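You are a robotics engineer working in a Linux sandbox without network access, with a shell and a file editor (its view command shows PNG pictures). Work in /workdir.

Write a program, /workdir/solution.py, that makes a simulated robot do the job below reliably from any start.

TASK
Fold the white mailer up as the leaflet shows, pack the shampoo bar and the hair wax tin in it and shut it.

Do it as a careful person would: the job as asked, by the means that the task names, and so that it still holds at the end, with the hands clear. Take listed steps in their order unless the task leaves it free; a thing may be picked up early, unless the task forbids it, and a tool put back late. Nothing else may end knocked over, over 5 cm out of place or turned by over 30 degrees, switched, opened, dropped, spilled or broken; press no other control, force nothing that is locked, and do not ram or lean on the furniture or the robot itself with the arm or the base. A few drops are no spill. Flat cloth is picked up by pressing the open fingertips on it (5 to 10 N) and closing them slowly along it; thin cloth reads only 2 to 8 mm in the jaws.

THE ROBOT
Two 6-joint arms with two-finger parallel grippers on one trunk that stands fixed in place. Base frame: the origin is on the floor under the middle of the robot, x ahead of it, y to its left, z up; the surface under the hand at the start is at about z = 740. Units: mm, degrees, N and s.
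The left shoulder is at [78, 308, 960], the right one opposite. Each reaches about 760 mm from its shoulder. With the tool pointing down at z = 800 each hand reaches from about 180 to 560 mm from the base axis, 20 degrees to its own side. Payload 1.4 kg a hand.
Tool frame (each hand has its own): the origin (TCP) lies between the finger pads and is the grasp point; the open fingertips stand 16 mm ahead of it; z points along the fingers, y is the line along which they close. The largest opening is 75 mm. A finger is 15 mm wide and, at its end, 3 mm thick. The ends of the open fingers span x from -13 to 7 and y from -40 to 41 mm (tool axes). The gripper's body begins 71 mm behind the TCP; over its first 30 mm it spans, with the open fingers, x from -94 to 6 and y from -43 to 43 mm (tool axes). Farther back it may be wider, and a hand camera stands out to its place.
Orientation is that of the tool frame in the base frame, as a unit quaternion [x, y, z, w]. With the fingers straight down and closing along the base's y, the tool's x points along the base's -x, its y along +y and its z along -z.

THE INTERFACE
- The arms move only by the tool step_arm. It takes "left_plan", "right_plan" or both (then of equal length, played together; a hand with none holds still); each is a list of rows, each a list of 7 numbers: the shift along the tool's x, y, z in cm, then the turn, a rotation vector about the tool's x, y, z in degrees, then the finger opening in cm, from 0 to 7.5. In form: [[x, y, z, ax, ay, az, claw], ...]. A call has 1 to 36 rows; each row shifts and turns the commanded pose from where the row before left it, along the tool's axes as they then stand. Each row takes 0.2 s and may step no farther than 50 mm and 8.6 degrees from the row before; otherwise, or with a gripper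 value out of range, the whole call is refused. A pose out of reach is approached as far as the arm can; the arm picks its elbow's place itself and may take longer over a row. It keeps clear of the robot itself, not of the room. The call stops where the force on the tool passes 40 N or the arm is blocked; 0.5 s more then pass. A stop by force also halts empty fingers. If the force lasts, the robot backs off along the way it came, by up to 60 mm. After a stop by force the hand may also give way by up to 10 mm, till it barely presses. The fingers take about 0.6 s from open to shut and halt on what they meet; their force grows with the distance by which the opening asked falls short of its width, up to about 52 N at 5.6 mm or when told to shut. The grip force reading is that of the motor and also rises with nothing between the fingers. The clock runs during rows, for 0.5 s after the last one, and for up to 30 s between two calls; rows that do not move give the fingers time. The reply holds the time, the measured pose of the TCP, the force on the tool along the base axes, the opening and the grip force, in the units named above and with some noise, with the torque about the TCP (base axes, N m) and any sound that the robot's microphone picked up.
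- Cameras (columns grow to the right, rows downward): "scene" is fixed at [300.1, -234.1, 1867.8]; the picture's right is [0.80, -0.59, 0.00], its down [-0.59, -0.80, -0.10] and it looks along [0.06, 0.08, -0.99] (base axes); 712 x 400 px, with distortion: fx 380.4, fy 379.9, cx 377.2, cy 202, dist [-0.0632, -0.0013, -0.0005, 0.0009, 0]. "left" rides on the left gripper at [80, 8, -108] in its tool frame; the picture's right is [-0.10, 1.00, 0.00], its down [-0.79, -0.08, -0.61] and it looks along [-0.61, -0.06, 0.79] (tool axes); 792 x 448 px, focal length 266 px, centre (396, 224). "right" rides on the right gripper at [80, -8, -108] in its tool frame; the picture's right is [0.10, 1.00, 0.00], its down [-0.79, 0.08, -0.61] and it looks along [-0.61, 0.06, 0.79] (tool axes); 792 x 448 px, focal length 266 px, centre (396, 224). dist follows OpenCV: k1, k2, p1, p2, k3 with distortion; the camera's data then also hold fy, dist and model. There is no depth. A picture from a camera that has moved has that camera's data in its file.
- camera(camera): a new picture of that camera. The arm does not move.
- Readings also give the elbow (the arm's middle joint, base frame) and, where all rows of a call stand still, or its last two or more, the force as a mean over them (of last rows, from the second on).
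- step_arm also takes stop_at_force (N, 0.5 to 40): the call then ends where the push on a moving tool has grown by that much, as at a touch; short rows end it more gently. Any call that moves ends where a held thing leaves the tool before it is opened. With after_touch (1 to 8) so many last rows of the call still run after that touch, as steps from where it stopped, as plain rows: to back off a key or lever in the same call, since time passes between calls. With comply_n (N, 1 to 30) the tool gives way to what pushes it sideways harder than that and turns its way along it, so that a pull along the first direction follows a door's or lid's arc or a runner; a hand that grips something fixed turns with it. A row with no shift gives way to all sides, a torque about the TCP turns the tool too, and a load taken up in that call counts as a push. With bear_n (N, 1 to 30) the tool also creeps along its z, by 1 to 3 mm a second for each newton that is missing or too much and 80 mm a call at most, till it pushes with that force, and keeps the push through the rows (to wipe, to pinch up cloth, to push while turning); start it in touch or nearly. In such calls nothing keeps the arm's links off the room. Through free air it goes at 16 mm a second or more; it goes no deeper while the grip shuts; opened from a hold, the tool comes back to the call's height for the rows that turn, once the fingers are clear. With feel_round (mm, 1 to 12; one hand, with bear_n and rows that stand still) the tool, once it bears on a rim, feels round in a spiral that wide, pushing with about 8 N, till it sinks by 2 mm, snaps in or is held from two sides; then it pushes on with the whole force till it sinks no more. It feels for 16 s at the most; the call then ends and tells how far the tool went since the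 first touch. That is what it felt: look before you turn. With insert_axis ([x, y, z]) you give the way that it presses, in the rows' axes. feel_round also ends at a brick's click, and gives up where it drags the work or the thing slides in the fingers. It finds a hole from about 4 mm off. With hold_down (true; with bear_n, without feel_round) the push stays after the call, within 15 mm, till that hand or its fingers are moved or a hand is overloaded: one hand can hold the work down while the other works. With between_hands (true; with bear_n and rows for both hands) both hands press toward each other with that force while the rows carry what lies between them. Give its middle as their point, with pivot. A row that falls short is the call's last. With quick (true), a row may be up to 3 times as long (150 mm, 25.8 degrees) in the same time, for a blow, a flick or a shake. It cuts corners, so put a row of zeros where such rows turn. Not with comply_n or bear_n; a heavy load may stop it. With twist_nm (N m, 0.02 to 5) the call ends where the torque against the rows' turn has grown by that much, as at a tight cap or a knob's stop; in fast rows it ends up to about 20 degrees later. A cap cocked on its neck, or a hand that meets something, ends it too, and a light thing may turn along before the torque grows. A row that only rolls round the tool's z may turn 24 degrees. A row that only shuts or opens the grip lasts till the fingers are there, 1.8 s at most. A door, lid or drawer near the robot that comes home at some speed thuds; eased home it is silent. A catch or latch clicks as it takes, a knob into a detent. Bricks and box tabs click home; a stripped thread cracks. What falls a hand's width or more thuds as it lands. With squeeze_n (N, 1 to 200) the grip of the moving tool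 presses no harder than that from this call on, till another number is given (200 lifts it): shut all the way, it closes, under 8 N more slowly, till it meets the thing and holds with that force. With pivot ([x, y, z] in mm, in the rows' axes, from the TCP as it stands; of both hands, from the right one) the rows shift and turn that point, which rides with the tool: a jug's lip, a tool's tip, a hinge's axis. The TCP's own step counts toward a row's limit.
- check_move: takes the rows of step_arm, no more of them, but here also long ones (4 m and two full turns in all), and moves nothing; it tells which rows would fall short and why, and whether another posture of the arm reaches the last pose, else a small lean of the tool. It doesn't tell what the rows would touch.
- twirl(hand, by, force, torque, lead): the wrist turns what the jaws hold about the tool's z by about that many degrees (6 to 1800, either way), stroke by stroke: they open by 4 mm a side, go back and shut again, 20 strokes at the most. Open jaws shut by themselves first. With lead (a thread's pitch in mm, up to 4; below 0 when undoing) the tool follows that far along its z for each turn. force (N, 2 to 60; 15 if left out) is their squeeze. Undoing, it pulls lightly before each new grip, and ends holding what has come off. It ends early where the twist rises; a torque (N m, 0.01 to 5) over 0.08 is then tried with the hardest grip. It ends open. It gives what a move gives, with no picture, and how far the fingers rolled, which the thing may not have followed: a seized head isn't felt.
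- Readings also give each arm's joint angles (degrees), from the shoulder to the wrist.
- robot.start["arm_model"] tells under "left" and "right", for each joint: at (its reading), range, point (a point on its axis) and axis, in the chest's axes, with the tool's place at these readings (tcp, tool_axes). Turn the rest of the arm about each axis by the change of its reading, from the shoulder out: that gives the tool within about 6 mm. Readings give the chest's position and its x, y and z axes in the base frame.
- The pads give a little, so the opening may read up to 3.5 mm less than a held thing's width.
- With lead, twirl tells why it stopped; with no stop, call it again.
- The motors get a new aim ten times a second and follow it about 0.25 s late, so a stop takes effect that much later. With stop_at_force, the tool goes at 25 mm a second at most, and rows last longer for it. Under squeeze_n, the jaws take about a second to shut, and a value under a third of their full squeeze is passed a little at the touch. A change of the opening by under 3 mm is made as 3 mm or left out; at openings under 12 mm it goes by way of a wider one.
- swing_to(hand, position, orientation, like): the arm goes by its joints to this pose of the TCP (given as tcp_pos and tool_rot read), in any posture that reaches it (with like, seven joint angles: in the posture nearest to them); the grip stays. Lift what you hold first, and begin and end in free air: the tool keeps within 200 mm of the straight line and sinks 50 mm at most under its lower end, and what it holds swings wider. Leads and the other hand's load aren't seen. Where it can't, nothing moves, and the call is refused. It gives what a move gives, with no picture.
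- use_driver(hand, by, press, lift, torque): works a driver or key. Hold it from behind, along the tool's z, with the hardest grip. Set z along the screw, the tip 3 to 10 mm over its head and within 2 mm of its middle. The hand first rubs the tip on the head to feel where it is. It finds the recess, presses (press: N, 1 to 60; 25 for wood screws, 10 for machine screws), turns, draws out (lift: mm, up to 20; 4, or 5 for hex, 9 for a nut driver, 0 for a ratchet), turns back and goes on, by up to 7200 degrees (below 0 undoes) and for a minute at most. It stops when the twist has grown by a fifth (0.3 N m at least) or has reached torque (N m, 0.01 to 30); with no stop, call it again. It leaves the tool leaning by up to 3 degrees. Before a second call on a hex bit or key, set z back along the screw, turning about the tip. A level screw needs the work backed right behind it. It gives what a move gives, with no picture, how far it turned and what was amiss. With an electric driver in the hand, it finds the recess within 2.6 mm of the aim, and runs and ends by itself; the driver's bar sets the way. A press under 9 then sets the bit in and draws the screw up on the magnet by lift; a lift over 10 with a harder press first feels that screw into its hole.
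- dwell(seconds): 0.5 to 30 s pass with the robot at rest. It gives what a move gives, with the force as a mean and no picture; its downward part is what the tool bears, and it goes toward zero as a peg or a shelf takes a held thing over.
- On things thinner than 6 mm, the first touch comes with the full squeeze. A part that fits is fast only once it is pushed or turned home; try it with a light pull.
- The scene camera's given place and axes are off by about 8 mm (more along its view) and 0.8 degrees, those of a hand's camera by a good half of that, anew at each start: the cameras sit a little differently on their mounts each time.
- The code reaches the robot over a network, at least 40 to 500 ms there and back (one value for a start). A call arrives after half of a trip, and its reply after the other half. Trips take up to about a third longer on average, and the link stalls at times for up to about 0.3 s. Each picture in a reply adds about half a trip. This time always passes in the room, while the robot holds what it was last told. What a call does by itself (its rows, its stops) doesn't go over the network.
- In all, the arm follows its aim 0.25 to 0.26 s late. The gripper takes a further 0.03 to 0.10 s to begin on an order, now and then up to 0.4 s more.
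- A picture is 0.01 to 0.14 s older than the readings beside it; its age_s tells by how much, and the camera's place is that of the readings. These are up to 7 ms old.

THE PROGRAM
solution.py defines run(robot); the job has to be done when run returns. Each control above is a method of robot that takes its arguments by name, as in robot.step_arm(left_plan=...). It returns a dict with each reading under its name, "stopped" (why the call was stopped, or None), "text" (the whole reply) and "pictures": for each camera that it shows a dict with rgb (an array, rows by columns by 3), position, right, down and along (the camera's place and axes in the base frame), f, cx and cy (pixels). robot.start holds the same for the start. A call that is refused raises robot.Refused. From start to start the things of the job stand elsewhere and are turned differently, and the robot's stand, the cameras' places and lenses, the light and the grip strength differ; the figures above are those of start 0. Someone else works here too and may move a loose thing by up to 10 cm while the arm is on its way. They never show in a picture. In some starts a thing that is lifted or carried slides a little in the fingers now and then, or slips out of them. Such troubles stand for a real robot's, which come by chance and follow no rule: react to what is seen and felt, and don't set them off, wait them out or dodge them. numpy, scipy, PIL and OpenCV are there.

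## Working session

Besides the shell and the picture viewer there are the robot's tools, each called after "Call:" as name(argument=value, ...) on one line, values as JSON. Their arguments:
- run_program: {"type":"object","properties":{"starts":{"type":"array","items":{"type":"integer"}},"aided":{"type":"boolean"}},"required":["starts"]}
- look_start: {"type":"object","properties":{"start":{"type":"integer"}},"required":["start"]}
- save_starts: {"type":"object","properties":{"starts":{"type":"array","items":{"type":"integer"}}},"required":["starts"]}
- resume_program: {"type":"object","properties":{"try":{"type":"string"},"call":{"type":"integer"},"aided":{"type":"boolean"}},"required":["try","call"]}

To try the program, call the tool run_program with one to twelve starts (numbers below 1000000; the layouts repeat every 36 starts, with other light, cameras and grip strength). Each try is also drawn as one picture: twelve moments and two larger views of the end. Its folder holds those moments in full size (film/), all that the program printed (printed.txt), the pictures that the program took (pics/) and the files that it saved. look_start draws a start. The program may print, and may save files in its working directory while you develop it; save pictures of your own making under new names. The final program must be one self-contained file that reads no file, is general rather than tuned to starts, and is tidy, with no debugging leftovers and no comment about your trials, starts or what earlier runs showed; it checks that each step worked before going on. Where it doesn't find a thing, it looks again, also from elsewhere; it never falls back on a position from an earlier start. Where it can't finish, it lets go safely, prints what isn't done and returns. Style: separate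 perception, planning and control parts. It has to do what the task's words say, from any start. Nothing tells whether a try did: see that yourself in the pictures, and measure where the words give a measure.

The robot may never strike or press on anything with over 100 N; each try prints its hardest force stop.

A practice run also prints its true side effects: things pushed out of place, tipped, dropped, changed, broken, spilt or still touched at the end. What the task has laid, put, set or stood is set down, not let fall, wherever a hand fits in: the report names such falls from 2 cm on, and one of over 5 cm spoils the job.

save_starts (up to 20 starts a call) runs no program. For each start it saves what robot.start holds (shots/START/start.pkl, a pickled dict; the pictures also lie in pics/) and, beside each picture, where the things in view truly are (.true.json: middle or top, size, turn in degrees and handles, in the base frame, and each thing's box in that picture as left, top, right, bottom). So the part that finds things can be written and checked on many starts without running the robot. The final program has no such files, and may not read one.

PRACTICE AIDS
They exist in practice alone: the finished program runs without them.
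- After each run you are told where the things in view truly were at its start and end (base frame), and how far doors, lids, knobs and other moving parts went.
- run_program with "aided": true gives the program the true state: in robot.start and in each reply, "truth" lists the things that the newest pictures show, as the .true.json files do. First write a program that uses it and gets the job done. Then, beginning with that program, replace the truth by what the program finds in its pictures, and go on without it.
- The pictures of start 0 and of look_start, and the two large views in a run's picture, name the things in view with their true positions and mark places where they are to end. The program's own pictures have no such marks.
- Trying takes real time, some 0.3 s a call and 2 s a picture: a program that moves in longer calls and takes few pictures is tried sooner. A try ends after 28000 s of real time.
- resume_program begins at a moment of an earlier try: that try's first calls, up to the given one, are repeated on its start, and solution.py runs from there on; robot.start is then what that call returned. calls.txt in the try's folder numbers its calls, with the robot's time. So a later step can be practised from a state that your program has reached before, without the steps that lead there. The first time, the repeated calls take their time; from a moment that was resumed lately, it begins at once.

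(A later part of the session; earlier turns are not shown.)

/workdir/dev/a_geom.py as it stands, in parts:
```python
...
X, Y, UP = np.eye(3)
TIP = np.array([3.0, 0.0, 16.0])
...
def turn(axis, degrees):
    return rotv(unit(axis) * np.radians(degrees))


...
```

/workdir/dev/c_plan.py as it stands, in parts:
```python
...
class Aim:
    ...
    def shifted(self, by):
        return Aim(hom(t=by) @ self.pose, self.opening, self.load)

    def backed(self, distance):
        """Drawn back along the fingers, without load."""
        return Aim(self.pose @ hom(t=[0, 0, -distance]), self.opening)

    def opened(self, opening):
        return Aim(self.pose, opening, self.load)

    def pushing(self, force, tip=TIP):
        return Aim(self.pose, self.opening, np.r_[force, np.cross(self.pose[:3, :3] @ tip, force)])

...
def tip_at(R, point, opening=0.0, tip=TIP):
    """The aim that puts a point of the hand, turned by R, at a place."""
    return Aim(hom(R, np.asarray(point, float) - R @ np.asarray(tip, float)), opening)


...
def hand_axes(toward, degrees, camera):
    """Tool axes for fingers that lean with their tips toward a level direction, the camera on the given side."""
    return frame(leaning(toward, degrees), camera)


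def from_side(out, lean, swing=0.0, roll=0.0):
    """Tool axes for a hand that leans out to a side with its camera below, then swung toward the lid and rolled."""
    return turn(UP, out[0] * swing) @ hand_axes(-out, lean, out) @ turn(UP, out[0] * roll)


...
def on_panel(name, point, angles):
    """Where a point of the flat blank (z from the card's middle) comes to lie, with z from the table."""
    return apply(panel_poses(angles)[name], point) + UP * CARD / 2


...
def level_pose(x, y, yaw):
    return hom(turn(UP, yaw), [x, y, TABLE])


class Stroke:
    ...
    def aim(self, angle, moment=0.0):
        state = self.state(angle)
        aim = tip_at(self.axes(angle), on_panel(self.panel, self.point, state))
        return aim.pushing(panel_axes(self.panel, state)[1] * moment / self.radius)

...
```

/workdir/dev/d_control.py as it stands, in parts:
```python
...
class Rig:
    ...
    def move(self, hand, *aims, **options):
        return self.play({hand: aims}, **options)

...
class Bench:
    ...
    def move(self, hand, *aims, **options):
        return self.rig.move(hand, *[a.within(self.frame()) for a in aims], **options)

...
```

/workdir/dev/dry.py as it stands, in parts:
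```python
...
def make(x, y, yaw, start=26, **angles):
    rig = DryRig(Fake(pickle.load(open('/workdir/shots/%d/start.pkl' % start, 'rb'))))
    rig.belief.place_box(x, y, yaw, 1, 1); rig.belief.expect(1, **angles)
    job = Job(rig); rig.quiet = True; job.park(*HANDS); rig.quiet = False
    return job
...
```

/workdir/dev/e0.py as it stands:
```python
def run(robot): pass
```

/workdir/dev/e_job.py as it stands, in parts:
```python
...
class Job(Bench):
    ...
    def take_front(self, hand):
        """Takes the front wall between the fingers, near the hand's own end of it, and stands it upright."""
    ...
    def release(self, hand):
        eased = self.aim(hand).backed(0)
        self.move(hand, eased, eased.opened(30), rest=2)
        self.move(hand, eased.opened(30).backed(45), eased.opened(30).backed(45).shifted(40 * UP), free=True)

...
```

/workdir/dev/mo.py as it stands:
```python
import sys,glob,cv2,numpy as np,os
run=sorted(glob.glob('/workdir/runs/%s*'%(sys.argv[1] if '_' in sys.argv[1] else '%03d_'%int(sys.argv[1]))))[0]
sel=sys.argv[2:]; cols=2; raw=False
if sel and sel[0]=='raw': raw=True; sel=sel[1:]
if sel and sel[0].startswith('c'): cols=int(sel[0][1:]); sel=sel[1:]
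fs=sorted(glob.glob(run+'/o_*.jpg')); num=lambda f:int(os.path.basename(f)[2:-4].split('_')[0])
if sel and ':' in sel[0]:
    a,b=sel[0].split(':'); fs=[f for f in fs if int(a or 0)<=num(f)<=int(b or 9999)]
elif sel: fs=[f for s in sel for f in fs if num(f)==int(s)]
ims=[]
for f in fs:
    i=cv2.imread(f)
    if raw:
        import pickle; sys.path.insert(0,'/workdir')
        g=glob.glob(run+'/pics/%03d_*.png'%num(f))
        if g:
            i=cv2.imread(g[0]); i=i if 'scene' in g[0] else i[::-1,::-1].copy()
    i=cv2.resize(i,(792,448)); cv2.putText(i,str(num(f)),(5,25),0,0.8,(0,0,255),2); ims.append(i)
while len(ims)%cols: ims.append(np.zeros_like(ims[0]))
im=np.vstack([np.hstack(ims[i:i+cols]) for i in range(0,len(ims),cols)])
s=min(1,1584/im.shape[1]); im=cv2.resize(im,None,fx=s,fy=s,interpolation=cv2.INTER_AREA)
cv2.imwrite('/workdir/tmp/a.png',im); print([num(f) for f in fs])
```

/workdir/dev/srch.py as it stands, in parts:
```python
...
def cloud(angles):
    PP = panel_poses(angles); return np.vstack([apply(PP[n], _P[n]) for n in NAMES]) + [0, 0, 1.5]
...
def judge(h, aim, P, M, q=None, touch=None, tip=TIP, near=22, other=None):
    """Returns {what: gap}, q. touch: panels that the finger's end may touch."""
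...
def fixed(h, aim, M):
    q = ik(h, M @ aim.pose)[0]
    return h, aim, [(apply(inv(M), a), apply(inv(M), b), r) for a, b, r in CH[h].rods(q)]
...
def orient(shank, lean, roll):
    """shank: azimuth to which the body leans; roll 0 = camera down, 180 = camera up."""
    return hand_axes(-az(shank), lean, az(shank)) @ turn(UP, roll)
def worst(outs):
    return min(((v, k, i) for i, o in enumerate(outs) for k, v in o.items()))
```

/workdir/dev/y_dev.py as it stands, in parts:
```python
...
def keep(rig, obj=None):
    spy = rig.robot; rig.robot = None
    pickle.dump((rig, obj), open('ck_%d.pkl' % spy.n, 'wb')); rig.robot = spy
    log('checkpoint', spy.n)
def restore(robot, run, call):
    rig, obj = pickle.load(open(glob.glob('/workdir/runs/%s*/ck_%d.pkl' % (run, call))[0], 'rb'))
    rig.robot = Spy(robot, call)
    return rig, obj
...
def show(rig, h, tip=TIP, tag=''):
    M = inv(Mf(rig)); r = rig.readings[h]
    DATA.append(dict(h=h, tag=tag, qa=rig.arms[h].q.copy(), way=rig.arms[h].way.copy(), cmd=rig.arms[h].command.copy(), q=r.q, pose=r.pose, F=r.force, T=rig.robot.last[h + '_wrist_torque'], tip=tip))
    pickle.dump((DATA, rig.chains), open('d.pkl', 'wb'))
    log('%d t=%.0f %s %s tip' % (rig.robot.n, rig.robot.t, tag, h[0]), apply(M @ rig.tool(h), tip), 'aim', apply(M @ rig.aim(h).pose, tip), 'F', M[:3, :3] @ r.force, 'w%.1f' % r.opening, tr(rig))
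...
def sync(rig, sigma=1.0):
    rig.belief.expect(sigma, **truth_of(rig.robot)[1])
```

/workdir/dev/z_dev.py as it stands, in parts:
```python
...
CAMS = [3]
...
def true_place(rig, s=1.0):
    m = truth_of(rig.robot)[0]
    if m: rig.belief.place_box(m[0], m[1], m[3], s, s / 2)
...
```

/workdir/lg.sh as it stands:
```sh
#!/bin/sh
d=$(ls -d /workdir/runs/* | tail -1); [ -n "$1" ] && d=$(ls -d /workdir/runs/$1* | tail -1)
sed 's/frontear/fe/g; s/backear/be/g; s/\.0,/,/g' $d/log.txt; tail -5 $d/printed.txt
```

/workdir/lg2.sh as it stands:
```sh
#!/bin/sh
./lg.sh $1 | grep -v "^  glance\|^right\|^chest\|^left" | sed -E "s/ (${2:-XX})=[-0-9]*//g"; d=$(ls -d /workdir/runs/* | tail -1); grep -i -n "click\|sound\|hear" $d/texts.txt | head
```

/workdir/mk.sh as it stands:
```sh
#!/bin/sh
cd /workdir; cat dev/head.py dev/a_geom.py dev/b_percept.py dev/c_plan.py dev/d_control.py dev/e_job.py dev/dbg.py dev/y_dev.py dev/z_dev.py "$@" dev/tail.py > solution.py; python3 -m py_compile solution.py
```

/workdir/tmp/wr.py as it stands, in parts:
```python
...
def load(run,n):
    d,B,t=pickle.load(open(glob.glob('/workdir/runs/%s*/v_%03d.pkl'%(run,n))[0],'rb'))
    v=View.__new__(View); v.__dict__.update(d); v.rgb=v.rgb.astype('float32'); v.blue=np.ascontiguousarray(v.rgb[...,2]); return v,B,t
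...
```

Call:
resume_program(try="047_start26", call=197, aided=true)

```text
start 26: the program ran to its end; ended at 373 s after 14 calls; force stops 0; side effects: order box left dust is still touched; order box right side is still touched; order box right inner is still touched; order box lid is still touched; picture: runs/048_start26/film.png
truly, at the start (base frame, mm): white mailer middle [343.0, -45.0, 741.0], turned -167.0 degrees; shampoo bar middle [443.0, 338.0, 750.0], turned 104.0 degrees; white mailer inside top [344.0, -49.0, 743.0], turned -167.0 degrees; hair wax tin middle [366.0, -389.0, 749.0], turned 51.0 degrees; white mailer front wall middle [325.0, 35.0, 741.0], turned to 0.0 degrees (shut 90.0, open 0.0); white mailer left front ear middle [425.0, 56.0, 741.0], turned to -0.0 degrees (shut 90.0, open 0.0); white mailer right front ear middle [225.0, 12.0, 741.0], turned to -0.0 degrees (shut 90.0, open 0.0); white mailer lid middle [378.0, -203.0, 741.0], turned to -0.0 degrees (shut 90.0, open 0.0); white mailer right lid wing middle [286.0, -224.0, 741.0], turned to 0.0 degrees (shut 90.0, open 0.0); white mailer tuck flap middle [395.0, -278.0, 741.0], turned to -0.0 degrees (shut 90.0, open 0.0); white mailer back wall middle [361.0, -125.0, 741.0], turned to -0.0 degrees (shut 90.0, open 0.0); white mailer right back ear middle [260.0, -146.0, 741.0], turned to 0.0 degrees (shut 90.0, open 0.0); white mailer left outer wall middle [454.0, -20.0, 741.0], turned to -0.0 degrees (shut 90.0, open 0.0); white mailer right outer wall middle [232.0, -69.0, 741.0], turned to -0.0 degrees (shut 90.0, open 0.0); white mailer left lid wing middle [470.0, -183.0, 741.0], turned to 0.0 degrees (shut 90.0, open 0.0); white mailer left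 wall top middle [487.0, -13.0, 741.0], turned to -0.0 degrees (shut 90.0, open 0.0)
truly, at the end (base frame, mm): white mailer middle [404.0, 0.0, 742.0], turned -82.0 degrees; shampoo bar middle [443.0, 338.0, 750.0], turned 104.0 degrees; white mailer inside top [408.0, 0.0, 743.0], turned -82.0 degrees; hair wax tin middle [366.0, -389.0, 749.0], turned 51.0 degrees; white mailer right inner wall middle [414.0, -77.0, 775.0], turned to 107.1 degrees (shut 90.0, open 0.0); white mailer right outer wall middle [415.0, -83.0, 772.0], turned to 89.8 degrees (shut 90.0, open 0.0); white mailer left lid wing middle [446.0, 101.0, 852.0], turned to 3.7 degrees (shut 90.0, open 0.0); white mailer right front ear middle [385.0, -84.0, 772.0], turned to 89.5 degrees (shut 90.0, open 0.0); white mailer right wall top middle [415.0, -80.0, 804.0], turned to 73.1 degrees (shut 90.0, open 0.0); white mailer right back ear middle [447.0, -75.0, 773.0], turned to 89.5 degrees (shut 90.0, open 0.0); white mailer front wall middle [351.0, -8.0, 772.0], turned to 86.9 degrees (shut 90.0, open 0.0); white mailer left back ear middle [446.0, 109.0, 770.0], turned to -8.0 degrees (shut 90.0, open 0.0); white mailer right lid wing middle [474.0, -86.0, 852.0], turned to 1.3 degrees (shut 90.0, open 0.0); white mailer back wall middle [458.0, 7.0, 772.0], turned to 83.9 degrees (shut 90.0, open 0.0); white mailer lid middle [461.0, 8.0, 852.0], turned to 6.3 degrees (shut 90.0, open 0.0); white mailer tuck flap middle [461.0, 8.0, 929.0], turned to 0.1 degrees (shut 90.0, open 0.0)
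truly, parts that move: white mailer front wall turns from 90 (shut) to 0 (open) degrees: 0 at the start, 0 to 89.3 on the way, 86.9 at the end; white mailer left front ear turns from 90 (shut) to 0 (open) degrees: -0 at the start, -8.9 to -0 on the way, -8.9 at the end; white mailer right front ear turns from 90 (shut) to 0 (open) degrees: -0 at the start, -0 to 90.1 on the way, 89.5 at the end; white mailer lid turns from 90 (shut) to 0 (open) degrees: -0 at the start, -0 to 6.8 on the way, 6.3 at the end; white mailer right lid wing turns from 90 (shut) to 0 (open) degrees: 0 at the start, 0 to 1.3 on the way, 1.3 at the end; white mailer tuck flap turns from 90 (shut) to 0 (open) degrees: -0 at the start, -0 to 0.1 on the way, 0.1 at the end; white mailer back wall turns from 90 (shut) to 0 (open) degrees: -0 at the start, -0 to 84.2 on the way, 83.9 at the end; white mailer right back ear turns from 90 (shut) to 0 (open) degrees: 0 at the start, 0 to 92.6 on the way, 89.5 at the end
```

```bash
cd /workdir && ./lg2.sh "" "feL|beL|lid"; python3 dev/mo.py 48 raw
```

```text
199 t=351 released l tip [-70.2 -56.3 112.8] aim [-70.1 -55.5 112.7] F [-0.1  0.4  0.1] w29.6 T[416, 0, 741, -90, 0] innerR=112 outerR=90 topR=68 feR=90 beR=90 front=89 wingR=1 back=81 outerL=1
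203 t=358 open14 r tip [79.3  1.5 25.3] aim [80. -1. 22.] F [-0.8  0.6  0. ] w14.4 T[415, -1, 742, -90, 0] innerR=107 outerR=90 topR=66 feR=89 beR=89 front=89 back=81 wingR=1
205 t=365 nudged l tip [-104.5   44.1  113.9] aim [-105.    42.8  114.9] F [-0.7  5.2 -0.5] w0.0 T[409, -1, 742, -85, 0] innerR=107 outerR=90 topR=67 wingL=2 feR=90 beR=89 front=89 wingR=1 back=84
206 t=366 nudged l tip [-104.4   32.5  113.4] aim [-105.    31.   113.4] F [-1.5  7.2 -1. ] w0.0 T[403, -2, 742, -81, 0] innerR=109 outerR=90 wingL=2 topR=68 feR=90 beR=90 front=87 wingR=1 back=83
207 t=368 shut r tip [79.3  1.2 25.1] aim [80. -1. 22.] F [-0.  -0.5  1. ] w11.8 T[404, 0, 742, -82, 0] innerR=111 outerR=90 wingL=4 topR=69 feR=90 beR=90 front=87 wingR=1 back=84
checkpoint 207
208 t=370 down 8 r tip [78.8 -0.8 23.1] aim [80. -1. 22.] F [0.  0.7 8.5] w11.8 T[404, 0, 742, -82, 0] innerR=111 outerR=90 wingL=4 topR=69 feR=90 beR=90 front=87 wingR=1 back=84
209 t=372 down 16 r tip [78.7 -4.5 18.8] aim [80. -1. 22.] F [ 0.2 -0.2 10.9] w11.8 T[404, 0, 742, -82, 0] innerR=107 outerR=90 wingL=4 feR=90 topR=73 beR=90 front=87 wingR=1 back=84
checkpoint 211
[201, 210, 211]
```

View /workdir/tmp/a.png

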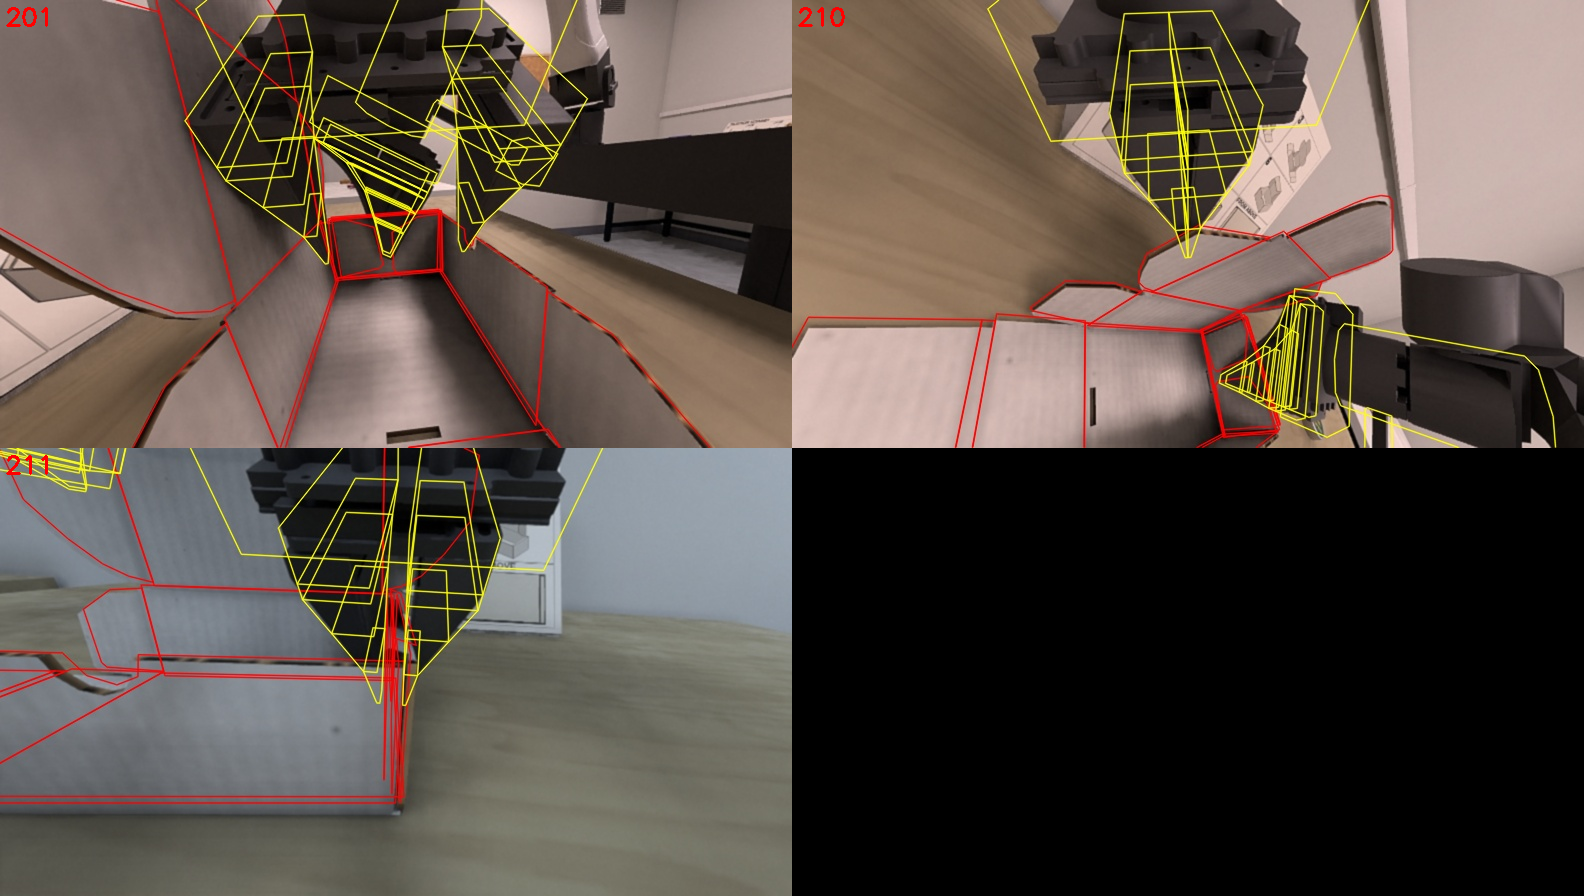

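```bash
cd /workdir && python3 - <<'E'
import json,glob,numpy as np,collections
D=collections.defaultdict(list)
for f in glob.glob('shots/*/pics/*.true.json'):
    T=json.load(open(f)); T=T if isinstance(T,list) else T.get('things',T)
    m=[t for t in T if t['name']=='white mailer']
    if not m: continue
    m=m[0]; a=np.radians(m['yaw']); R=np.array([[np.cos(a),np.sin(a)],[-np.sin(a),np.cos(a)]])
    for t in T:
        if 'mailer' in t['name']:
            c=t.get('centre') or t.get('top'); D[t['name']].append((R@(np.array(c[:2])-m['centre'][:2]),t))
for k,v in D.items():
    t={a:b for a,b in v[0][1].items() if a not in('name','centre','box')}
    print(k[13:],len(v),np.mean([x[0] for x in v],0).round(1),t)
E
```

```text
 108 [0. 0.] {'size': [166.0, 103.0, 3.0], 'yaw': 71.0, 'tilt': 0, 'foot_top_z': [740.0, 743.0]}
inside 108 [0.1 4.1] {'top': [506.0, 79.0, 743.0], 'size': [122.0, 76.0], 'yaw': 71.0}
right lid wing 63 [ 94.2 162.5] {'handles': [[383.0, 243.0, 741.0]], 'moves': 'turns', 'axis': [0.95, -0.32, 0.0], 'pivot': [380.0, 197.0, 741.0], 'now': 0.0, 'shut_open': [90.0, 0.0]}
lid 81 [1.000e-01 1.623e+02] {'moves': 'turns', 'axis': [0.32, 0.95, 0.0], 'pivot': [403.0, 114.0, 741.0], 'now': -0.0, 'shut_open': [90.0, 0.0]}
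tuck flap 45 [2.000e-01 2.389e+02] {'handles': [[265.0, 160.0, 741.0]], 'moves': 'turns', 'axis': [0.32, 0.95, 0.0], 'pivot': [309.0, 145.0, 741.0], 'now': -0.0, 'shut_open': [90.0, 0.0]}
right back ear 81 [102.5  80.5] {'handles': [[475.0, 215.0, 741.0]], 'moves': 'turns', 'axis': [0.95, -0.32, 0.0], 'pivot': [457.0, 180.0, 741.0], 'now': 0.0, 'shut_open': [90.0, 0.0]}
back wall 93 [ 0.  82.1] {'moves': 'turns', 'axis': [0.32, 0.95, 0.0], 'pivot': [461.0, 94.0, 741.0], 'now': -0.0, 'shut_open': [90.0, 0.0]}
left lid wing 63 [-94.1 162.5] {'handles': [[309.0, 23.0, 741.0]], 'moves': 'turns', 'axis': [-0.95, 0.32, 0.0], 'pivot': [334.0, 61.0, 741.0], 'now': 0.0, 'shut_open': [90.0, 0.0]}
right outer wall 90 [114.1   0. ] {'moves': 'turns', 'axis': [0.95, -0.32, 0.0], 'pivot': [536.0, 156.0, 741.0], 'now': -0.0, 'shut_open': [90.0, 0.0]}
right wall top 69 [148.  -0.] {'moves': 'turns', 'axis': [0.95, -0.32, 0.0], 'pivot': [556.0, 214.0, 741.0], 'now': -0.0, 'shut_open': [90.0, 0.0]}
right inner wall 72 [180.9   0. ] {'handles': [[575.0, 270.0, 741.0]], 'moves': 'turns', 'axis': [0.95, -0.32, 0.0], 'pivot': [558.0, 221.0, 741.0], 'now': -0.0, 'shut_open': [90.0, 0.0]}
left back ear 78 [-102.5   80.6] {'handles': [[399.0, -11.0, 741.0]], 'moves': 'turns', 'axis': [-0.95, 0.32, 0.0], 'pivot': [406.0, 28.0, 741.0], 'now': 0.0, 'shut_open': [90.0, 0.0]}
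left inner wall 63 [-180.8   -0.2] {'handles': [[445.0, -115.0, 741.0]], 'moves': 'turns', 'axis': [-0.95, 0.32, 0.0], 'pivot': [461.0, -66.0, 741.0], 'now': -0.0, 'shut_open': [90.0, 0.0]}
left wall top 72 [-1.478e+02 -1.000e-01] {'moves': 'turns', 'axis': [-0.95, 0.32, 0.0], 'pivot': [463.0, -59.0, 741.0], 'now': -0.0, 'shut_open': [90.0, 0.0]}
left outer wall 78 [-114.   -0.] {'moves': 'turns', 'axis': [0.97, 0.25, 0.0], 'pivot': [335.0, 142.0, 741.0], 'now': -0.0, 'shut_open': [90.0, 0.0]}
right front ear 81 [102.5 -80.5] {'handles': [[311.0, 221.0, 741.0]], 'moves': 'turns', 'axis': [0.51, 0.86, 0.0], 'pivot': [348.0, 206.0, 741.0], 'now': -0.0, 'shut_open': [90.0, 0.0]}
front wall 87 [  0.1 -81.7] {'moves': 'turns', 'axis': [0.86, -0.51, 0.0], 'pivot': [401.0, 139.0, 741.0], 'now': 0.0, 'shut_open': [90.0, 0.0]}
left front ear 72 [-102.4  -80.6] {'handles': [[274.0, 160.0, 741.0]], 'moves': 'turns', 'axis': [0.9, 0.43, 0.0], 'pivot': [286.0, 122.0, 741.0], 'now': -0.0, 'shut_open': [90.0, 0.0]}
```

```bash
cd /workdir && cat > dev/e7.py <<'E'
def run(robot):
    rig, _ = restore(robot, '047', 197); CAMS[0] = 2
    job = Job(rig); sync(rig); true_place(rig)
    hand, holder, out = 'right', 'left', X
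    shut = job.aim(hand)
    job.release(holder); show(rig, holder, TIP, 'released')
    job.move(hand, shut.opened(12), rest=2); show(rig, hand, TIP, 'open12')
    angles = rig.belief.angles()
    R = from_side(-out, 65, 25, 90)
    R = turn(UP, -25) @ from_side(-out, 65, 0, 90)
    at = lambda back: tip_at(R, on_panel('tuck', 0 * out + 230 * Y - 5 * UP, {**angles, 'back': back}))
    first = at(angles['back'] - 8)
    job.move(holder, at(100).shifted(-160 * out), first.shifted(-160 * out), first, step=20)
    for b in (94, 100, 106, 112):
        job.move(holder, at(b), step=10); show(rig, holder, TIP, 'nudged')
    job.move(hand, shut, squeeze_n=7, rest=6); show(rig, hand, TIP, 'shut')
    keep(rig)
    for f in (8, 16):
        job.move(hand, shut.pushing(-f * UP)); show(rig, hand, TIP, 'down %d' % f)
    job.glance(holder, hand)
    keep(rig)
E
./mk.sh dev/e7.py
```

```text
(no output)
```

Call:
resume_program(try="047_start26", call=197, aided=true)

```text
start 26: the program ran to its end; ended at 370 s after 13 calls; force stops 0; side effects: order box right side is still touched; order box right inner is still touched; order box flap is still touched; picture: runs/049_start26/film.png
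truly, at the start (base frame, mm): white mailer middle [343.0, -45.0, 741.0], turned -167.0 degrees; shampoo bar middle [443.0, 338.0, 750.0], turned 104.0 degrees; white mailer inside top [344.0, -49.0, 743.0], turned -167.0 degrees; hair wax tin middle [366.0, -389.0, 749.0], turned 51.0 degrees; white mailer front wall middle [325.0, 35.0, 741.0], turned to 0.0 degrees (shut 90.0, open 0.0); white mailer left front ear middle [425.0, 56.0, 741.0], turned to -0.0 degrees (shut 90.0, open 0.0); white mailer right front ear middle [225.0, 12.0, 741.0], turned to -0.0 degrees (shut 90.0, open 0.0); white mailer lid middle [378.0, -203.0, 741.0], turned to -0.0 degrees (shut 90.0, open 0.0); white mailer right lid wing middle [286.0, -224.0, 741.0], turned to 0.0 degrees (shut 90.0, open 0.0); white mailer tuck flap middle [395.0, -278.0, 741.0], turned to -0.0 degrees (shut 90.0, open 0.0); white mailer back wall middle [361.0, -125.0, 741.0], turned to -0.0 degrees (shut 90.0, open 0.0); white mailer right back ear middle [260.0, -146.0, 741.0], turned to 0.0 degrees (shut 90.0, open 0.0); white mailer left outer wall middle [454.0, -20.0, 741.0], turned to -0.0 degrees (shut 90.0, open 0.0); white mailer right outer wall middle [232.0, -69.0, 741.0], turned to -0.0 degrees (shut 90.0, open 0.0); white mailer left lid wing middle [470.0, -183.0, 741.0], turned to 0.0 degrees (shut 90.0, open 0.0); white mailer left wall top middle [487.0, -13.0, 741.0], turned to -0.0 degrees (shut 90.0, open 0.0)
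truly, at the end (base frame, mm): white mailer middle [427.0, -7.0, 748.0], turned -97.0 degrees; white mailer inside top [431.0, -8.0, 750.0], turned -97.0 degrees; hair wax tin middle [366.0, -389.0, 749.0], turned 51.0 degrees; white mailer right outer wall middle [416.0, -91.0, 772.0], turned to 90.4 degrees (shut 90.0, open 0.0); white mailer right inner wall middle [417.0, -85.0, 776.0], turned to 110.4 degrees (shut 90.0, open 0.0); white mailer right front ear middle [386.0, -84.0, 772.0], turned to 90.0 degrees (shut 90.0, open 0.0); white mailer right wall top middle [416.0, -91.0, 804.0], turned to 69.6 degrees (shut 90.0, open 0.0); white mailer right back ear middle [450.0, -93.0, 774.0], turned to 90.0 degrees (shut 90.0, open 0.0); white mailer tuck flap middle [490.0, -30.0, 934.0], turned to -0.6 degrees (shut 90.0, open 0.0); white mailer front wall middle [374.0, -3.0, 778.0], turned to 86.9 degrees (shut 90.0, open 0.0); white mailer back wall middle [482.0, -16.0, 778.0], turned to 81.2 degrees (shut 90.0, open 0.0); white mailer right lid wing middle [476.0, -117.0, 851.0], turned to 1.3 degrees (shut 90.0, open 0.0); white mailer lid middle [488.0, -24.0, 858.0], turned to 6.6 degrees (shut 90.0, open 0.0); white mailer left lid wing middle [500.0, 70.0, 866.0], turned to -0.0 degrees (shut 90.0, open 0.0); white mailer left front ear middle [383.0, 99.0, 785.0], turned to -8.9 degrees (shut 90.0, open 0.0); white mailer left back ear middle [498.0, 84.0, 785.0], turned to -8.0 degrees (shut 90.0, open 0.0)
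truly, parts that move: white mailer front wall turns from 90 (shut) to 0 (open) degrees: 0 at the start, 0 to 89.3 on the way, 86.9 at the end; white mailer left front ear turns from 90 (shut) to 0 (open) degrees: -0 at the start, -8.9 to -0 on the way, -8.9 at the end; white mailer right front ear turns from 90 (shut) to 0 (open) degrees: -0 at the start, -0 to 90 on the way, 90 at the end; white mailer lid turns from 90 (shut) to 0 (open) degrees: -0 at the start, -0 to 6.8 on the way, 6.6 at the end; white mailer right lid wing turns from 90 (shut) to 0 (open) degrees: 0 at the start, 0 to 1.3 on the way, 1.3 at the end; white mailer tuck flap turns from 90 (shut) to 0 (open) degrees: -0 at the start, -0.6 to 0.1 on the way, -0.6 at the end; white mailer back wall turns from 90 (shut) to 0 (open) degrees: -0 at the start, -0 to 81.2 on the way, 81.2 at the end; white mailer right back ear turns from 90 (shut) to 0 (open) degrees: 0 at the start, 0 to 90 on the way, 90 at the end
```

```bash
cd /workdir && ./lg2.sh "" "feL|beL"; python3 dev/mo.py 49 raw
```

```text
199 t=351 released l tip [-70.2 -56.3 112.8] aim [-70.1 -55.5 112.7] F [-0.1  0.4  0.1] w29.6 T[416, 0, 741, -90, 0] innerR=112 outerR=90 topR=68 feR=90 beR=90 front=89 wingR=1 back=81 lid=7 outerL=1
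200 t=353 open12 r tip [79.7  1.4 25.2] aim [80. -1. 22.] F [-0.6 -0.3  0.9] w12.5 T[415, -1, 742, -90, 0] innerR=109 outerR=90 topR=67 feR=90 beR=89 front=89 back=81 wingR=1 lid=7 outerL=1
  !! margin left -222 joint 4 aim 0
  !! STOP 201 None ['left hand out of reach, approached as far as the arm can: row 9 (row 9: joint 4 at its end (1 is at the shoulder); short by 7.0 mm and 3.0 degrees)']
  !! margin left -107 joint 4 aim 0
  !! STOP 202 None ['left hand out of reach, approached as far as the arm can: row 2 (row 2: joint 4 at its end (1 is at the shoulder); short by 10.0 mm and 2.0 degrees)']
202 t=358 nudged l tip [-116.1  -16.7  148.3] aim [-116.1  -16.7  148.3] F [-1.1 -2.1  0.2] w0.0 T[415, -1, 742, -90, 0] innerR=109 outerR=90 topR=67 feR=90 beR=89 front=89 back=81 wingR=1 lid=7
  !! margin left -92 joint 4 aim 0
  !! STOP 203 None ['left hand out of reach, approached as far as the arm can: row 2 (row 2: joint 4 at its end (1 is at the shoulder); short by 10.0 mm and 3.0 degrees)']
203 t=359 nudged l tip [-104.5  -17.3  147.6] aim [-104.5  -17.3  147.6] F [-1.1 -2.5  0.4] w0.0 T[415, -1, 742, -90, 0] innerR=109 outerR=90 topR=67 feR=90 beR=89 front=89 back=81 wingR=1 lid=7
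  !! margin left -25 joint 4 aim 0
  !! STOP 204 None ['left hand out of reach, approached as far as the arm can: row 3 (row 3: joint 4 at its end (1 is at the shoulder); short by 10.0 mm and 2.0 degrees)']
204 t=361 nudged l tip [-84.1 -18.1 151. ] aim [-84.1 -18.1 151. ] F [-0.2 -3.2  0. ] w0.0 T[415, -1, 742, -90, 0] innerR=109 outerR=90 topR=67 feR=90 beR=89 front=89 back=81 wingR=1 lid=7
  !! margin left 0 joint 4 aim 0
205 t=364 nudged l tip [ -8.5  -8.8 180.1] aim [ -0.  -23.6 163.4] F [-5.9  5.5  5.2] w0.0 T[427, -6, 748, -97, 5] innerR=111 outerR=90 topR=68 feR=90 beR=90 front=87 wingR=1 back=81 lid=6
206 t=366 shut r tip [86.6  0.7 24.4] aim [80. -1. 22.] F [ 1.8 -0.   0.3] w12.9 T[427, -6, 748, -97, 5] innerR=111 outerR=90 topR=68 feR=90 beR=90 front=87 wingR=1 back=81 lid=6
checkpoint 206
207 t=368 down 8 r tip [86.4 -1.  22.8] aim [80. -1. 22.] F [1.3 0.4 9.3] w12.9 T[427, -6, 748, -97, 5] innerR=111 outerR=90 topR=69 feR=90 beR=90 front=87 wingR=1 back=81 lid=6
208 t=370 down 16 r tip [86.1 -4.6 17.9] aim [80. -1. 22.] F [ 2.5 -1.4 13.9] w12.9 T[427, -7, 748, -97, 5] outerR=90 innerR=111 feR=90 topR=69 beR=90 front=87 back=81 wingR=1 lid=7
checkpoint 210
[209, 210]
```

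```bash
cd /workdir && ./mk.sh dev/e0.py; cat > tmp/s1.py <<'E'
exec(open('/workdir/dev/srch.py').read())
M = level_pose(415,0,-90)
hold = fixed('right', tip_at(hand_axes(Y,28,-Y), [80,0,22], 12), M)
base=dict(back=81,lid=6,front=88,frontearR=90,backearR=90,outerR=90,topR=70,innerR=110,backearL=-8,frontearL=-8)
for x,y in ((-30,200),(-50,190),(-50,160),(0,205)):
    res=[]
    for sh,ln,rl in itertools.product((130,145,160,170,180),(25,40,55,70,85),range(-180,180,30)):
        outs=[];q=None
        for b in (75,95):
            st={**base,'back':b}; P=cloud(st); p=on_panel('lid',[x,y,-4],st)
            o,q = judge('left', tip_at(orient(sh,ln,rl),p), P, M, q, touch=['lid'], other=hold); outs.append(o)
            if min(o.values())<0: break
        res.append((worst(outs)[:2],sh,ln,rl))
    res.sort(reverse=True); print(x,y, ' '.join('(%d,%d,%d):%.0f %s'%(*r[1:],*r[0]) for r in res[:8]))
E
time python3 tmp/s1.py
```

```text
-30 200 (170,70,-120):0 f1-wingL (170,70,-90):-0 f1-tuck (170,85,-30):-2 j5 (170,85,-90):-2 j5 (170,85,-60):-2 j5 (170,85,-120):-2 j5 (170,55,-120):-2 f1-tuck (170,55,-90):-2 f2-tuck
-50 190 (170,55,-60):1 f0-wingL (170,70,-90):0 f0-wingL (170,55,-90):0 f0-wingL (170,55,-30):-1 f1-tuck (170,70,-120):-1 f2-wingL (170,70,-60):-1 f1-wingL (170,40,-120):-1 f1-tuck (170,40,-150):-1 f1-tuck
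-50 160 (170,70,-90):0 f0-wingL (170,70,-120):-1 f3-wingL (170,85,-120):-2 j5 (170,85,-90):-2 j5 (170,55,-90):-2 f2-wingL (170,85,-150):-3 f4-wingL (170,85,-60):-3 f2-wingL (170,40,-90):-3 f1-wingL
0 205 (170,85,-90):-1 j5 (170,85,-120):-1 body-wingL (170,70,-90):-1 f0-tuck (170,55,-90):-3 f4-tuck (170,55,-120):-3 f4-tuck (170,70,-120):-3 body-wingL (170,85,-60):-3 f2-tuck (180,85,-90):-4 f2-tuck
real	0m18.994s
user	0m18.530s
sys	0m0.167s
```

```bash
cd /workdir && cat > dev/e7.py <<'E'
def run(robot):
    rig, _ = restore(robot, '047', 197); CAMS[0] = 2
    job = Job(rig); sync(rig); true_place(rig)
    hand, holder, out = 'right', 'left', X
    shut = job.aim(hand)
    job.release(holder); show(rig, holder, TIP, 'released')
    job.move(hand, shut.opened(12), rest=2); show(rig, hand, TIP, 'open12')
    angles = rig.belief.angles()
    a = np.array([np.cos(np.radians(165)), np.sin(np.radians(165)), 0])
    R = hand_axes(-a, 70, a) @ turn(UP, -90)
    at = lambda back: tip_at(R, on_panel('lid', [-20, 200, -4], {**angles, 'back': back}))
    first = at(angles['back'] - 8)
    job.move(holder, at(100).shifted(-150 * out - 30 * UP), first.shifted(-130 * out - 30 * UP), first, step=20)
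    for b in (94, 100, 106):
        job.move(holder, at(b), step=10); show(rig, holder, TIP, 'nudged')
    job.move(hand, shut, squeeze_n=7, rest=6); show(rig, hand, TIP, 'shut')
    keep(rig)
    for f in (8, 16):
        job.move(hand, shut.pushing(-f * UP)); show(rig, hand, TIP, 'down %d' % f)
    job.glance(holder, hand)
    keep(rig)
E
./mk.sh dev/e7.py
```

```text
(no output)
```

Call:
resume_program(try="047_start26", call=197, aided=true)

```text
start 26: the program ran to its end; ended at 370 s after 12 calls; force stops 0; side effects: order box right side is still touched; order box right inner is still touched; order box flap is still touched; order box left dust is still touched; picture: runs/050_start26/film.png
truly, at the start (base frame, mm): white mailer middle [343.0, -45.0, 741.0], turned -167.0 degrees; shampoo bar middle [443.0, 338.0, 750.0], turned 104.0 degrees; white mailer inside top [344.0, -49.0, 743.0], turned -167.0 degrees; hair wax tin middle [366.0, -389.0, 749.0], turned 51.0 degrees; white mailer front wall middle [325.0, 35.0, 741.0], turned to 0.0 degrees (shut 90.0, open 0.0); white mailer left front ear middle [425.0, 56.0, 741.0], turned to -0.0 degrees (shut 90.0, open 0.0); white mailer right front ear middle [225.0, 12.0, 741.0], turned to -0.0 degrees (shut 90.0, open 0.0); white mailer lid middle [378.0, -203.0, 741.0], turned to -0.0 degrees (shut 90.0, open 0.0); white mailer right lid wing middle [286.0, -224.0, 741.0], turned to 0.0 degrees (shut 90.0, open 0.0); white mailer tuck flap middle [395.0, -278.0, 741.0], turned to -0.0 degrees (shut 90.0, open 0.0); white mailer back wall middle [361.0, -125.0, 741.0], turned to -0.0 degrees (shut 90.0, open 0.0); white mailer right back ear middle [260.0, -146.0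, 741.0], turned to 0.0 degrees (shut 90.0, open 0.0); white mailer left outer wall middle [454.0, -20.0, 741.0], turned to -0.0 degrees (shut 90.0, open 0.0); white mailer right outer wall middle [232.0, -69.0, 741.0], turned to -0.0 degrees (shut 90.0, open 0.0); white mailer left lid wing middle [470.0, -183.0, 741.0], turned to 0.0 degrees (shut 90.0, open 0.0); white mailer left wall top middle [487.0, -13.0, 741.0], turned to -0.0 degrees (shut 90.0, open 0.0)
truly, at the end (base frame, mm): white mailer middle [419.0, -10.0, 741.0], turned -93.0 degrees; white mailer inside top [423.0, -10.0, 743.0], turned -93.0 degrees; hair wax tin middle [366.0, -389.0, 749.0], turned 51.0 degrees; white mailer right inner wall middle [415.0, -87.0, 775.0], turned to 113.5 degrees (shut 90.0, open 0.0); white mailer right outer wall middle [415.0, -93.0, 772.0], turned to 90.3 degrees (shut 90.0, open 0.0); white mailer right wall top middle [415.0, -90.0, 804.0], turned to 66.4 degrees (shut 90.0, open 0.0); white mailer right front ear middle [384.0, -89.0, 772.0], turned to 89.9 degrees (shut 90.0, open 0.0); white mailer right back ear middle [449.0, -92.0, 774.0], turned to 89.9 degrees (shut 90.0, open 0.0); white mailer left lid wing middle [492.0, 81.0, 851.0], turned to 0.3 degrees (shut 90.0, open 0.0); white mailer lid middle [487.0, -13.0, 851.0], turned to 0.6 degrees (shut 90.0, open 0.0); white mailer tuck flap middle [499.0, -14.0, 927.0], turned to 0.1 degrees (shut 90.0, open 0.0); white mailer front wall middle [365.0, -8.0, 772.0], turned to 85.5 degrees (shut 90.0, open 0.0); white mailer back wall middle [475.0, -13.0, 772.0], turned to 80.9 degrees (shut 90.0, open 0.0); white mailer right lid wing middle [483.0, -108.0, 851.0], turned to 1.3 degrees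 (shut 90.0, open 0.0); white mailer left back ear middle [483.0, 89.0, 770.0], turned to -8.0 degrees (shut 90.0, open 0.0); white mailer left front ear middle [367.0, 95.0, 770.0], turned to -8.9 degrees (shut 90.0, open 0.0)
truly, parts that move: white mailer front wall turns from 90 (shut) to 0 (open) degrees: 0 at the start, 0 to 89.4 on the way, 85.5 at the end; white mailer left front ear turns from 90 (shut) to 0 (open) degrees: -0 at the start, -8.9 to -0 on the way, -8.9 at the end; white mailer right front ear turns from 90 (shut) to 0 (open) degrees: -0 at the start, -0 to 89.9 on the way, 89.9 at the end; white mailer lid turns from 90 (shut) to 0 (open) degrees: -0 at the start, -0 to 6.8 on the way, 0.6 at the end; white mailer right lid wing turns from 90 (shut) to 0 (open) degrees: 0 at the start, 0 to 1.3 on the way, 1.3 at the end; white mailer tuck flap turns from 90 (shut) to 0 (open) degrees: -0 at the start, -0 to 0.1 on the way, 0.1 at the end; white mailer back wall turns from 90 (shut) to 0 (open) degrees: -0 at the start, -0 to 81 on the way, 80.9 at the end; white mailer right back ear turns from 90 (shut) to 0 (open) degrees: 0 at the start, 0 to 90 on the way, 89.9 at the end
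```

```bash
cd /workdir && ./lg2.sh "" "feL|beL"; python3 dev/mo.py 50 raw
```

```text
199 t=351 released l tip [-70.  -55.7 113.1] aim [-70.1 -55.5 112.7] F [-0.1  0.3  0.1] w29.6 T[416, 0, 741, -90, 0] innerR=112 outerR=90 topR=68 feR=90 beR=90 front=89 wingR=1 back=81 lid=7 outerL=1
200 t=353 open12 r tip [79.3  1.4 25.2] aim [80. -1. 22.] F [-1.2  0.4  1. ] w12.5 T[416, -1, 742, -90, 0] innerR=109 outerR=90 topR=67 feR=90 beR=89 front=89 back=81 wingR=1 lid=7 outerL=1
  !! margin left -148 joint 4 aim 1
  !! STOP 201 None ['left hand out of reach, approached as far as the arm can: row 12 (row 12: joint 4 at its end (1 is at the shoulder); short by 7.0 mm and 3.0 degrees)']
  !! margin left 1 joint 4 aim 0
202 t=361 nudged l tip [-24.9  38.2 149.3] aim [-20.   34.8 149.1] F [-3.1 -2.2  0.7] w0.0 T[424, -9, 743, -95, 1] innerR=111 outerR=90 topR=66 feR=90 beR=90 front=86 back=81 wingR=1
203 t=362 nudged l tip [-21.   23.9 148.7] aim [-20.   19.4 146.5] F [-1.   7.2  0.9] w0.0 T[424, -9, 743, -96, 1] innerR=111 outerR=90 topR=66 feR=90 beR=90 lid=4 front=86 back=81 wingR=1
204 t=363 nudged l tip [-20.5   9.2 147.7] aim [-20.    4.5 142.4] F [-1.4  6.7  1.2] w0.0 T[424, -8, 743, -96, 1] innerR=111 outerR=90 topR=66 feR=90 beR=90 lid=7 wingL=1 front=86 back=81 wingR=1
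205 t=366 shut r tip [88.   1.6 23.7] aim [80. -1. 22.] F [2.  0.6 0.8] w8.7 T[419, -10, 742, -93, 1] innerR=113 outerR=90 topR=67 feR=90 beR=90 lid=1 front=86 back=81 wingR=1
checkpoint 205
206 t=368 down 8 r tip [87.2 -0.5 21.7] aim [80. -1. 22.] F [ 1.8 -2.1  7.4] w8.7 T[419, -10, 742, -93, 0] innerR=113 outerR=90 topR=67 feR=90 beR=90 lid=1 front=86 back=81 wingR=1
207 t=370 down 16 r tip [86.8 -3.4 19.5] aim [80. -1. 22.] F [ 3.  -0.5 14.2] w8.7 T[419, -10, 741, -93, 0] innerR=114 outerR=90 topR=66 feR=90 beR=90 front=86 back=81 wingR=1
checkpoint 209
[208, 209]
```

```bash
cd /workdir && ./mk.sh dev/e0.py; cat > tmp/s1.py <<'E'
exec(open('/workdir/dev/srch.py').read())
M = level_pose(415,0,-90)
hold = fixed('right', tip_at(hand_axes(Y,28,-Y), [80,0,22], 12), M)
base=dict(back=85,lid=6,front=88,frontearR=90,backearR=90,outerR=90,topR=70,innerR=110,backearL=-8,frontearL=-8)
for x,y in ((-58,135),(-58,160),(-58,195),(-50,230)):
    res=[]
    for ln,rl in itertools.product((0,15,30,40,50,60,70,80,90),(0,180)):
        outs=[];q=None
        for b,back in ((80,0),(92,0),(80,70)):
            st={**base,'back':b}; P=cloud(st); p=on_panel('lid',[x,y,0],st)
            o,q = judge('left', tip_at(turn(X,b+6-90)@orient(180,ln,rl),p,24).backed(back), P, M, q, other=hold); outs.append(o)
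        res.append((worst(outs)[:2],ln,rl,min(v for o in outs for k,v in o.items() if k[0]=='j')))
    res.sort(reverse=True); print(x,y, ' '.join('(%d,%d,j%.0f):%.0f %s'%(*r[1:],*r[0]) for r in res[:8]))
E
time python3 tmp/s1.py
```

```text
-58 135 (80,0,j3):2 cam-innerL (70,180,j2):1 f3-innerL (60,180,j7):0 body-wingL (15,180,j1):-0 cam-tuck (30,180,j5):-1 body-wingL (70,0,j13):-2 body-wingL (40,180,j7):-5 body-wingL (60,0,j23):-5 body-wingL
-58 160 (50,0,j26):9 body-tuck (50,180,j7):7 j6 (60,0,j23):7 body-wingL (40,180,j7):7 j6 (70,0,j13):6 body-wingL (60,180,j6):6 f3-innerL (30,180,j5):5 j6 (80,0,j3):3 j5
-58 195 (50,0,j18):10 f1-tuck (70,0,j13):10 f0-wingL (60,0,j23):10 f0-lid (40,0,j11):10 f0-lid (50,180,j7):7 j6 (40,180,j7):7 j6 (60,180,j6):6 j6 (30,180,j5):5 j6
-50 230 (70,0,j13):10 f0-tuck (60,0,j18):10 f0-tuck (50,0,j11):10 f0-tuck (50,180,j5):5 j6 (40,180,j5):5 j6 (60,180,j4):4 j6 (80,0,j3):3 j5 (30,180,j3):3 j4
real	0m4.416s
user	0m3.803s
sys	0m0.139s
```

```bash
cd /workdir && cat > dev/e7.py <<'E'
def exp(job):
    rig = job.rig
    hand, holder, out = 'right', 'left', X
    shut = job.aim(hand)
    job.release(holder); show(rig, holder, TIP, 'released')
    job.move(hand, shut.opened(12), rest=2); show(rig, hand, TIP, 'open12')
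    angles = rig.belief.angles()
    at = lambda back, w: tip_at(turn(X, back + angles['lid'] - 90) @ hand_axes(X, 55, -X), on_panel('lid', [-56, 192, 0], {**angles, 'back': back}), w)
    first = at(angles['back'], 26)
    job.move(holder, first.backed(70).shifted(-100 * Y), first.backed(70), first, step=20)
    job.move(holder, first.opened(0), squeeze_n=20, rest=4)
    for b in (88, 93):
        job.move(holder, at(b, 0), step=10); show(rig, holder, TIP, 'nudged')
    job.move(hand, shut, squeeze_n=7, rest=6); show(rig, hand, TIP, 'shut')
    job.checkpoint()
    for f in (8, 16):
        job.move(hand, shut.pushing(-f * UP)); show(rig, hand, TIP, 'down %d' % f)
    job.glance(holder, hand)
    job.checkpoint()
def run(robot):
    rig, _ = restore(robot, '047', 197); CAMS[0] = 2
    job = Job(rig); sync(rig); true_place(rig)
    exp(job)
E
./mk.sh dev/e7.py; cat > tmp/d3.py <<'E'
exec(open('/workdir/dev/dry.py').read())
job = make(415,0,-90,back=81,lid=6,front=88,frontearR=90,backearR=90,outerR=90,topR=70,innerR=110,backearL=-8,frontearL=-8)
job.rig.robot.last={'text':''}
job.rig.quiet=True; job.take_front('left'); job.move('right',tip_at(hand_axes(Y,28,-Y), [80,0,22], 9)); job.rig.quiet=False
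exp(job)
E
python3 tmp/d3.py
```

```text
<module>/exp:1389      margin 62 r j3@0 | r:f1-outerR 1@0 r:f1-innerR 1@0 r:f2-topR 1@0
<module>/exp:1397      margin 62 r j3@0 | r:f1-outerR -0@0 r:f1-innerR -0@0 r:f2-topR -0@0
<module>/exp:1400      margin 61 r j3@0 | r:f1-outerR -0@0 r:f1-innerR -0@0 r:f2-topR -0@0
<module>/exp:1400      margin 59 r j3@0 | r:f1-outerR -0@0 r:f1-innerR -0@0 r:f2-topR -0@0
```

Call:
resume_program(try="047_start26", call=197, aided=true)

```text
start 26: the program ran to its end; ended at 368 s after 12 calls; force stops 0; side effects: order box lid is still touched; order box flap is still touched; order box left dust is still touched; order box right side is still touched; order box right inner is still touched; picture: runs/051_start26/film.png
truly, at the start (base frame, mm): white mailer middle [343.0, -45.0, 741.0], turned -167.0 degrees; shampoo bar middle [443.0, 338.0, 750.0], turned 104.0 degrees; white mailer inside top [344.0, -49.0, 743.0], turned -167.0 degrees; hair wax tin middle [366.0, -389.0, 749.0], turned 51.0 degrees; white mailer front wall middle [325.0, 35.0, 741.0], turned to 0.0 degrees (shut 90.0, open 0.0); white mailer left front ear middle [425.0, 56.0, 741.0], turned to -0.0 degrees (shut 90.0, open 0.0); white mailer right front ear middle [225.0, 12.0, 741.0], turned to -0.0 degrees (shut 90.0, open 0.0); white mailer lid middle [378.0, -203.0, 741.0], turned to -0.0 degrees (shut 90.0, open 0.0); white mailer right lid wing middle [286.0, -224.0, 741.0], turned to 0.0 degrees (shut 90.0, open 0.0); white mailer tuck flap middle [395.0, -278.0, 741.0], turned to -0.0 degrees (shut 90.0, open 0.0); white mailer back wall middle [361.0, -125.0, 741.0], turned to -0.0 degrees (shut 90.0, open 0.0); white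 mailer right back ear middle [260.0, -146.0, 741.0], turned to 0.0 degrees (shut 90.0, open 0.0); white mailer left outer wall middle [454.0, -20.0, 741.0], turned to -0.0 degrees (shut 90.0, open 0.0); white mailer right outer wall middle [232.0, -69.0, 741.0], turned to -0.0 degrees (shut 90.0, open 0.0); white mailer left lid wing middle [470.0, -183.0, 741.0], turned to 0.0 degrees (shut 90.0, open 0.0); white mailer left wall top middle [487.0, -13.0, 741.0], turned to -0.0 degrees (shut 90.0, open 0.0)
truly, at the end (base frame, mm): white mailer middle [416.0, 4.0, 744.0], turned -87.0 degrees; white mailer inside top [420.0, 5.0, 745.0], turned -87.0 degrees; hair wax tin middle [366.0, -389.0, 749.0], turned 51.0 degrees; white mailer right inner wall middle [420.0, -73.0, 776.0], turned to 108.9 degrees (shut 90.0, open 0.0); white mailer right outer wall middle [420.0, -79.0, 773.0], turned to 90.0 degrees (shut 90.0, open 0.0); white mailer right front ear middle [389.0, -78.0, 772.0], turned to 89.5 degrees (shut 90.0, open 0.0); white mailer right wall top middle [420.0, -77.0, 805.0], turned to 71.2 degrees (shut 90.0, open 0.0); white mailer left lid wing middle [461.0, 99.0, 856.0], turned to -0.3 degrees (shut 90.0, open 0.0); white mailer lid middle [466.0, 5.0, 854.0], turned to 16.4 degrees (shut 90.0, open 0.0); white mailer tuck flap middle [454.0, 3.0, 930.0], turned to -1.1 degrees (shut 90.0, open 0.0); white mailer front wall middle [362.0, 1.0, 773.0], turned to 86.1 degrees (shut 90.0, open 0.0); white mailer right lid wing middle [471.0, -89.0, 853.0], turned to 1.0 degrees (shut 90.0, open 0.0); white mailer back wall middle [471.0, 7.0, 775.0], turned to 82.4 degrees (shut 90.0, open 0.0); white mailer left back ear middle [469.0, 109.0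, 775.0], turned to -8.0 degrees (shut 90.0, open 0.0); white mailer left outer wall middle [410.0, 118.0, 746.0], turned to 0.7 degrees (shut 90.0, open 0.0); white mailer left front ear middle [353.0, 103.0, 773.0], turned to -8.9 degrees (shut 90.0, open 0.0)
truly, parts that move: white mailer front wall turns from 90 (shut) to 0 (open) degrees: 0 at the start, 0 to 89.3 on the way, 86.1 at the end; white mailer left front ear turns from 90 (shut) to 0 (open) degrees: -0 at the start, -8.9 to -0 on the way, -8.9 at the end; white mailer right front ear turns from 90 (shut) to 0 (open) degrees: -0 at the start, -0 to 89.5 on the way, 89.5 at the end; white mailer lid turns from 90 (shut) to 0 (open) degrees: -0 at the start, -0 to 16.5 on the way, 16.4 at the end; white mailer right lid wing turns from 90 (shut) to 0 (open) degrees: 0 at the start, 0 to 1.3 on the way, 1 at the end; white mailer tuck flap turns from 90 (shut) to 0 (open) degrees: -0 at the start, -1.7 to 0.1 on the way, -1.1 at the end; white mailer back wall turns from 90 (shut) to 0 (open) degrees: -0 at the start, -0 to 82.4 on the way, 82.4 at the end; white mailer right back ear turns from 90 (shut) to 0 (open) degrees: 0 at the start, 0 to 90 on the way, 89.5 at the end
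```

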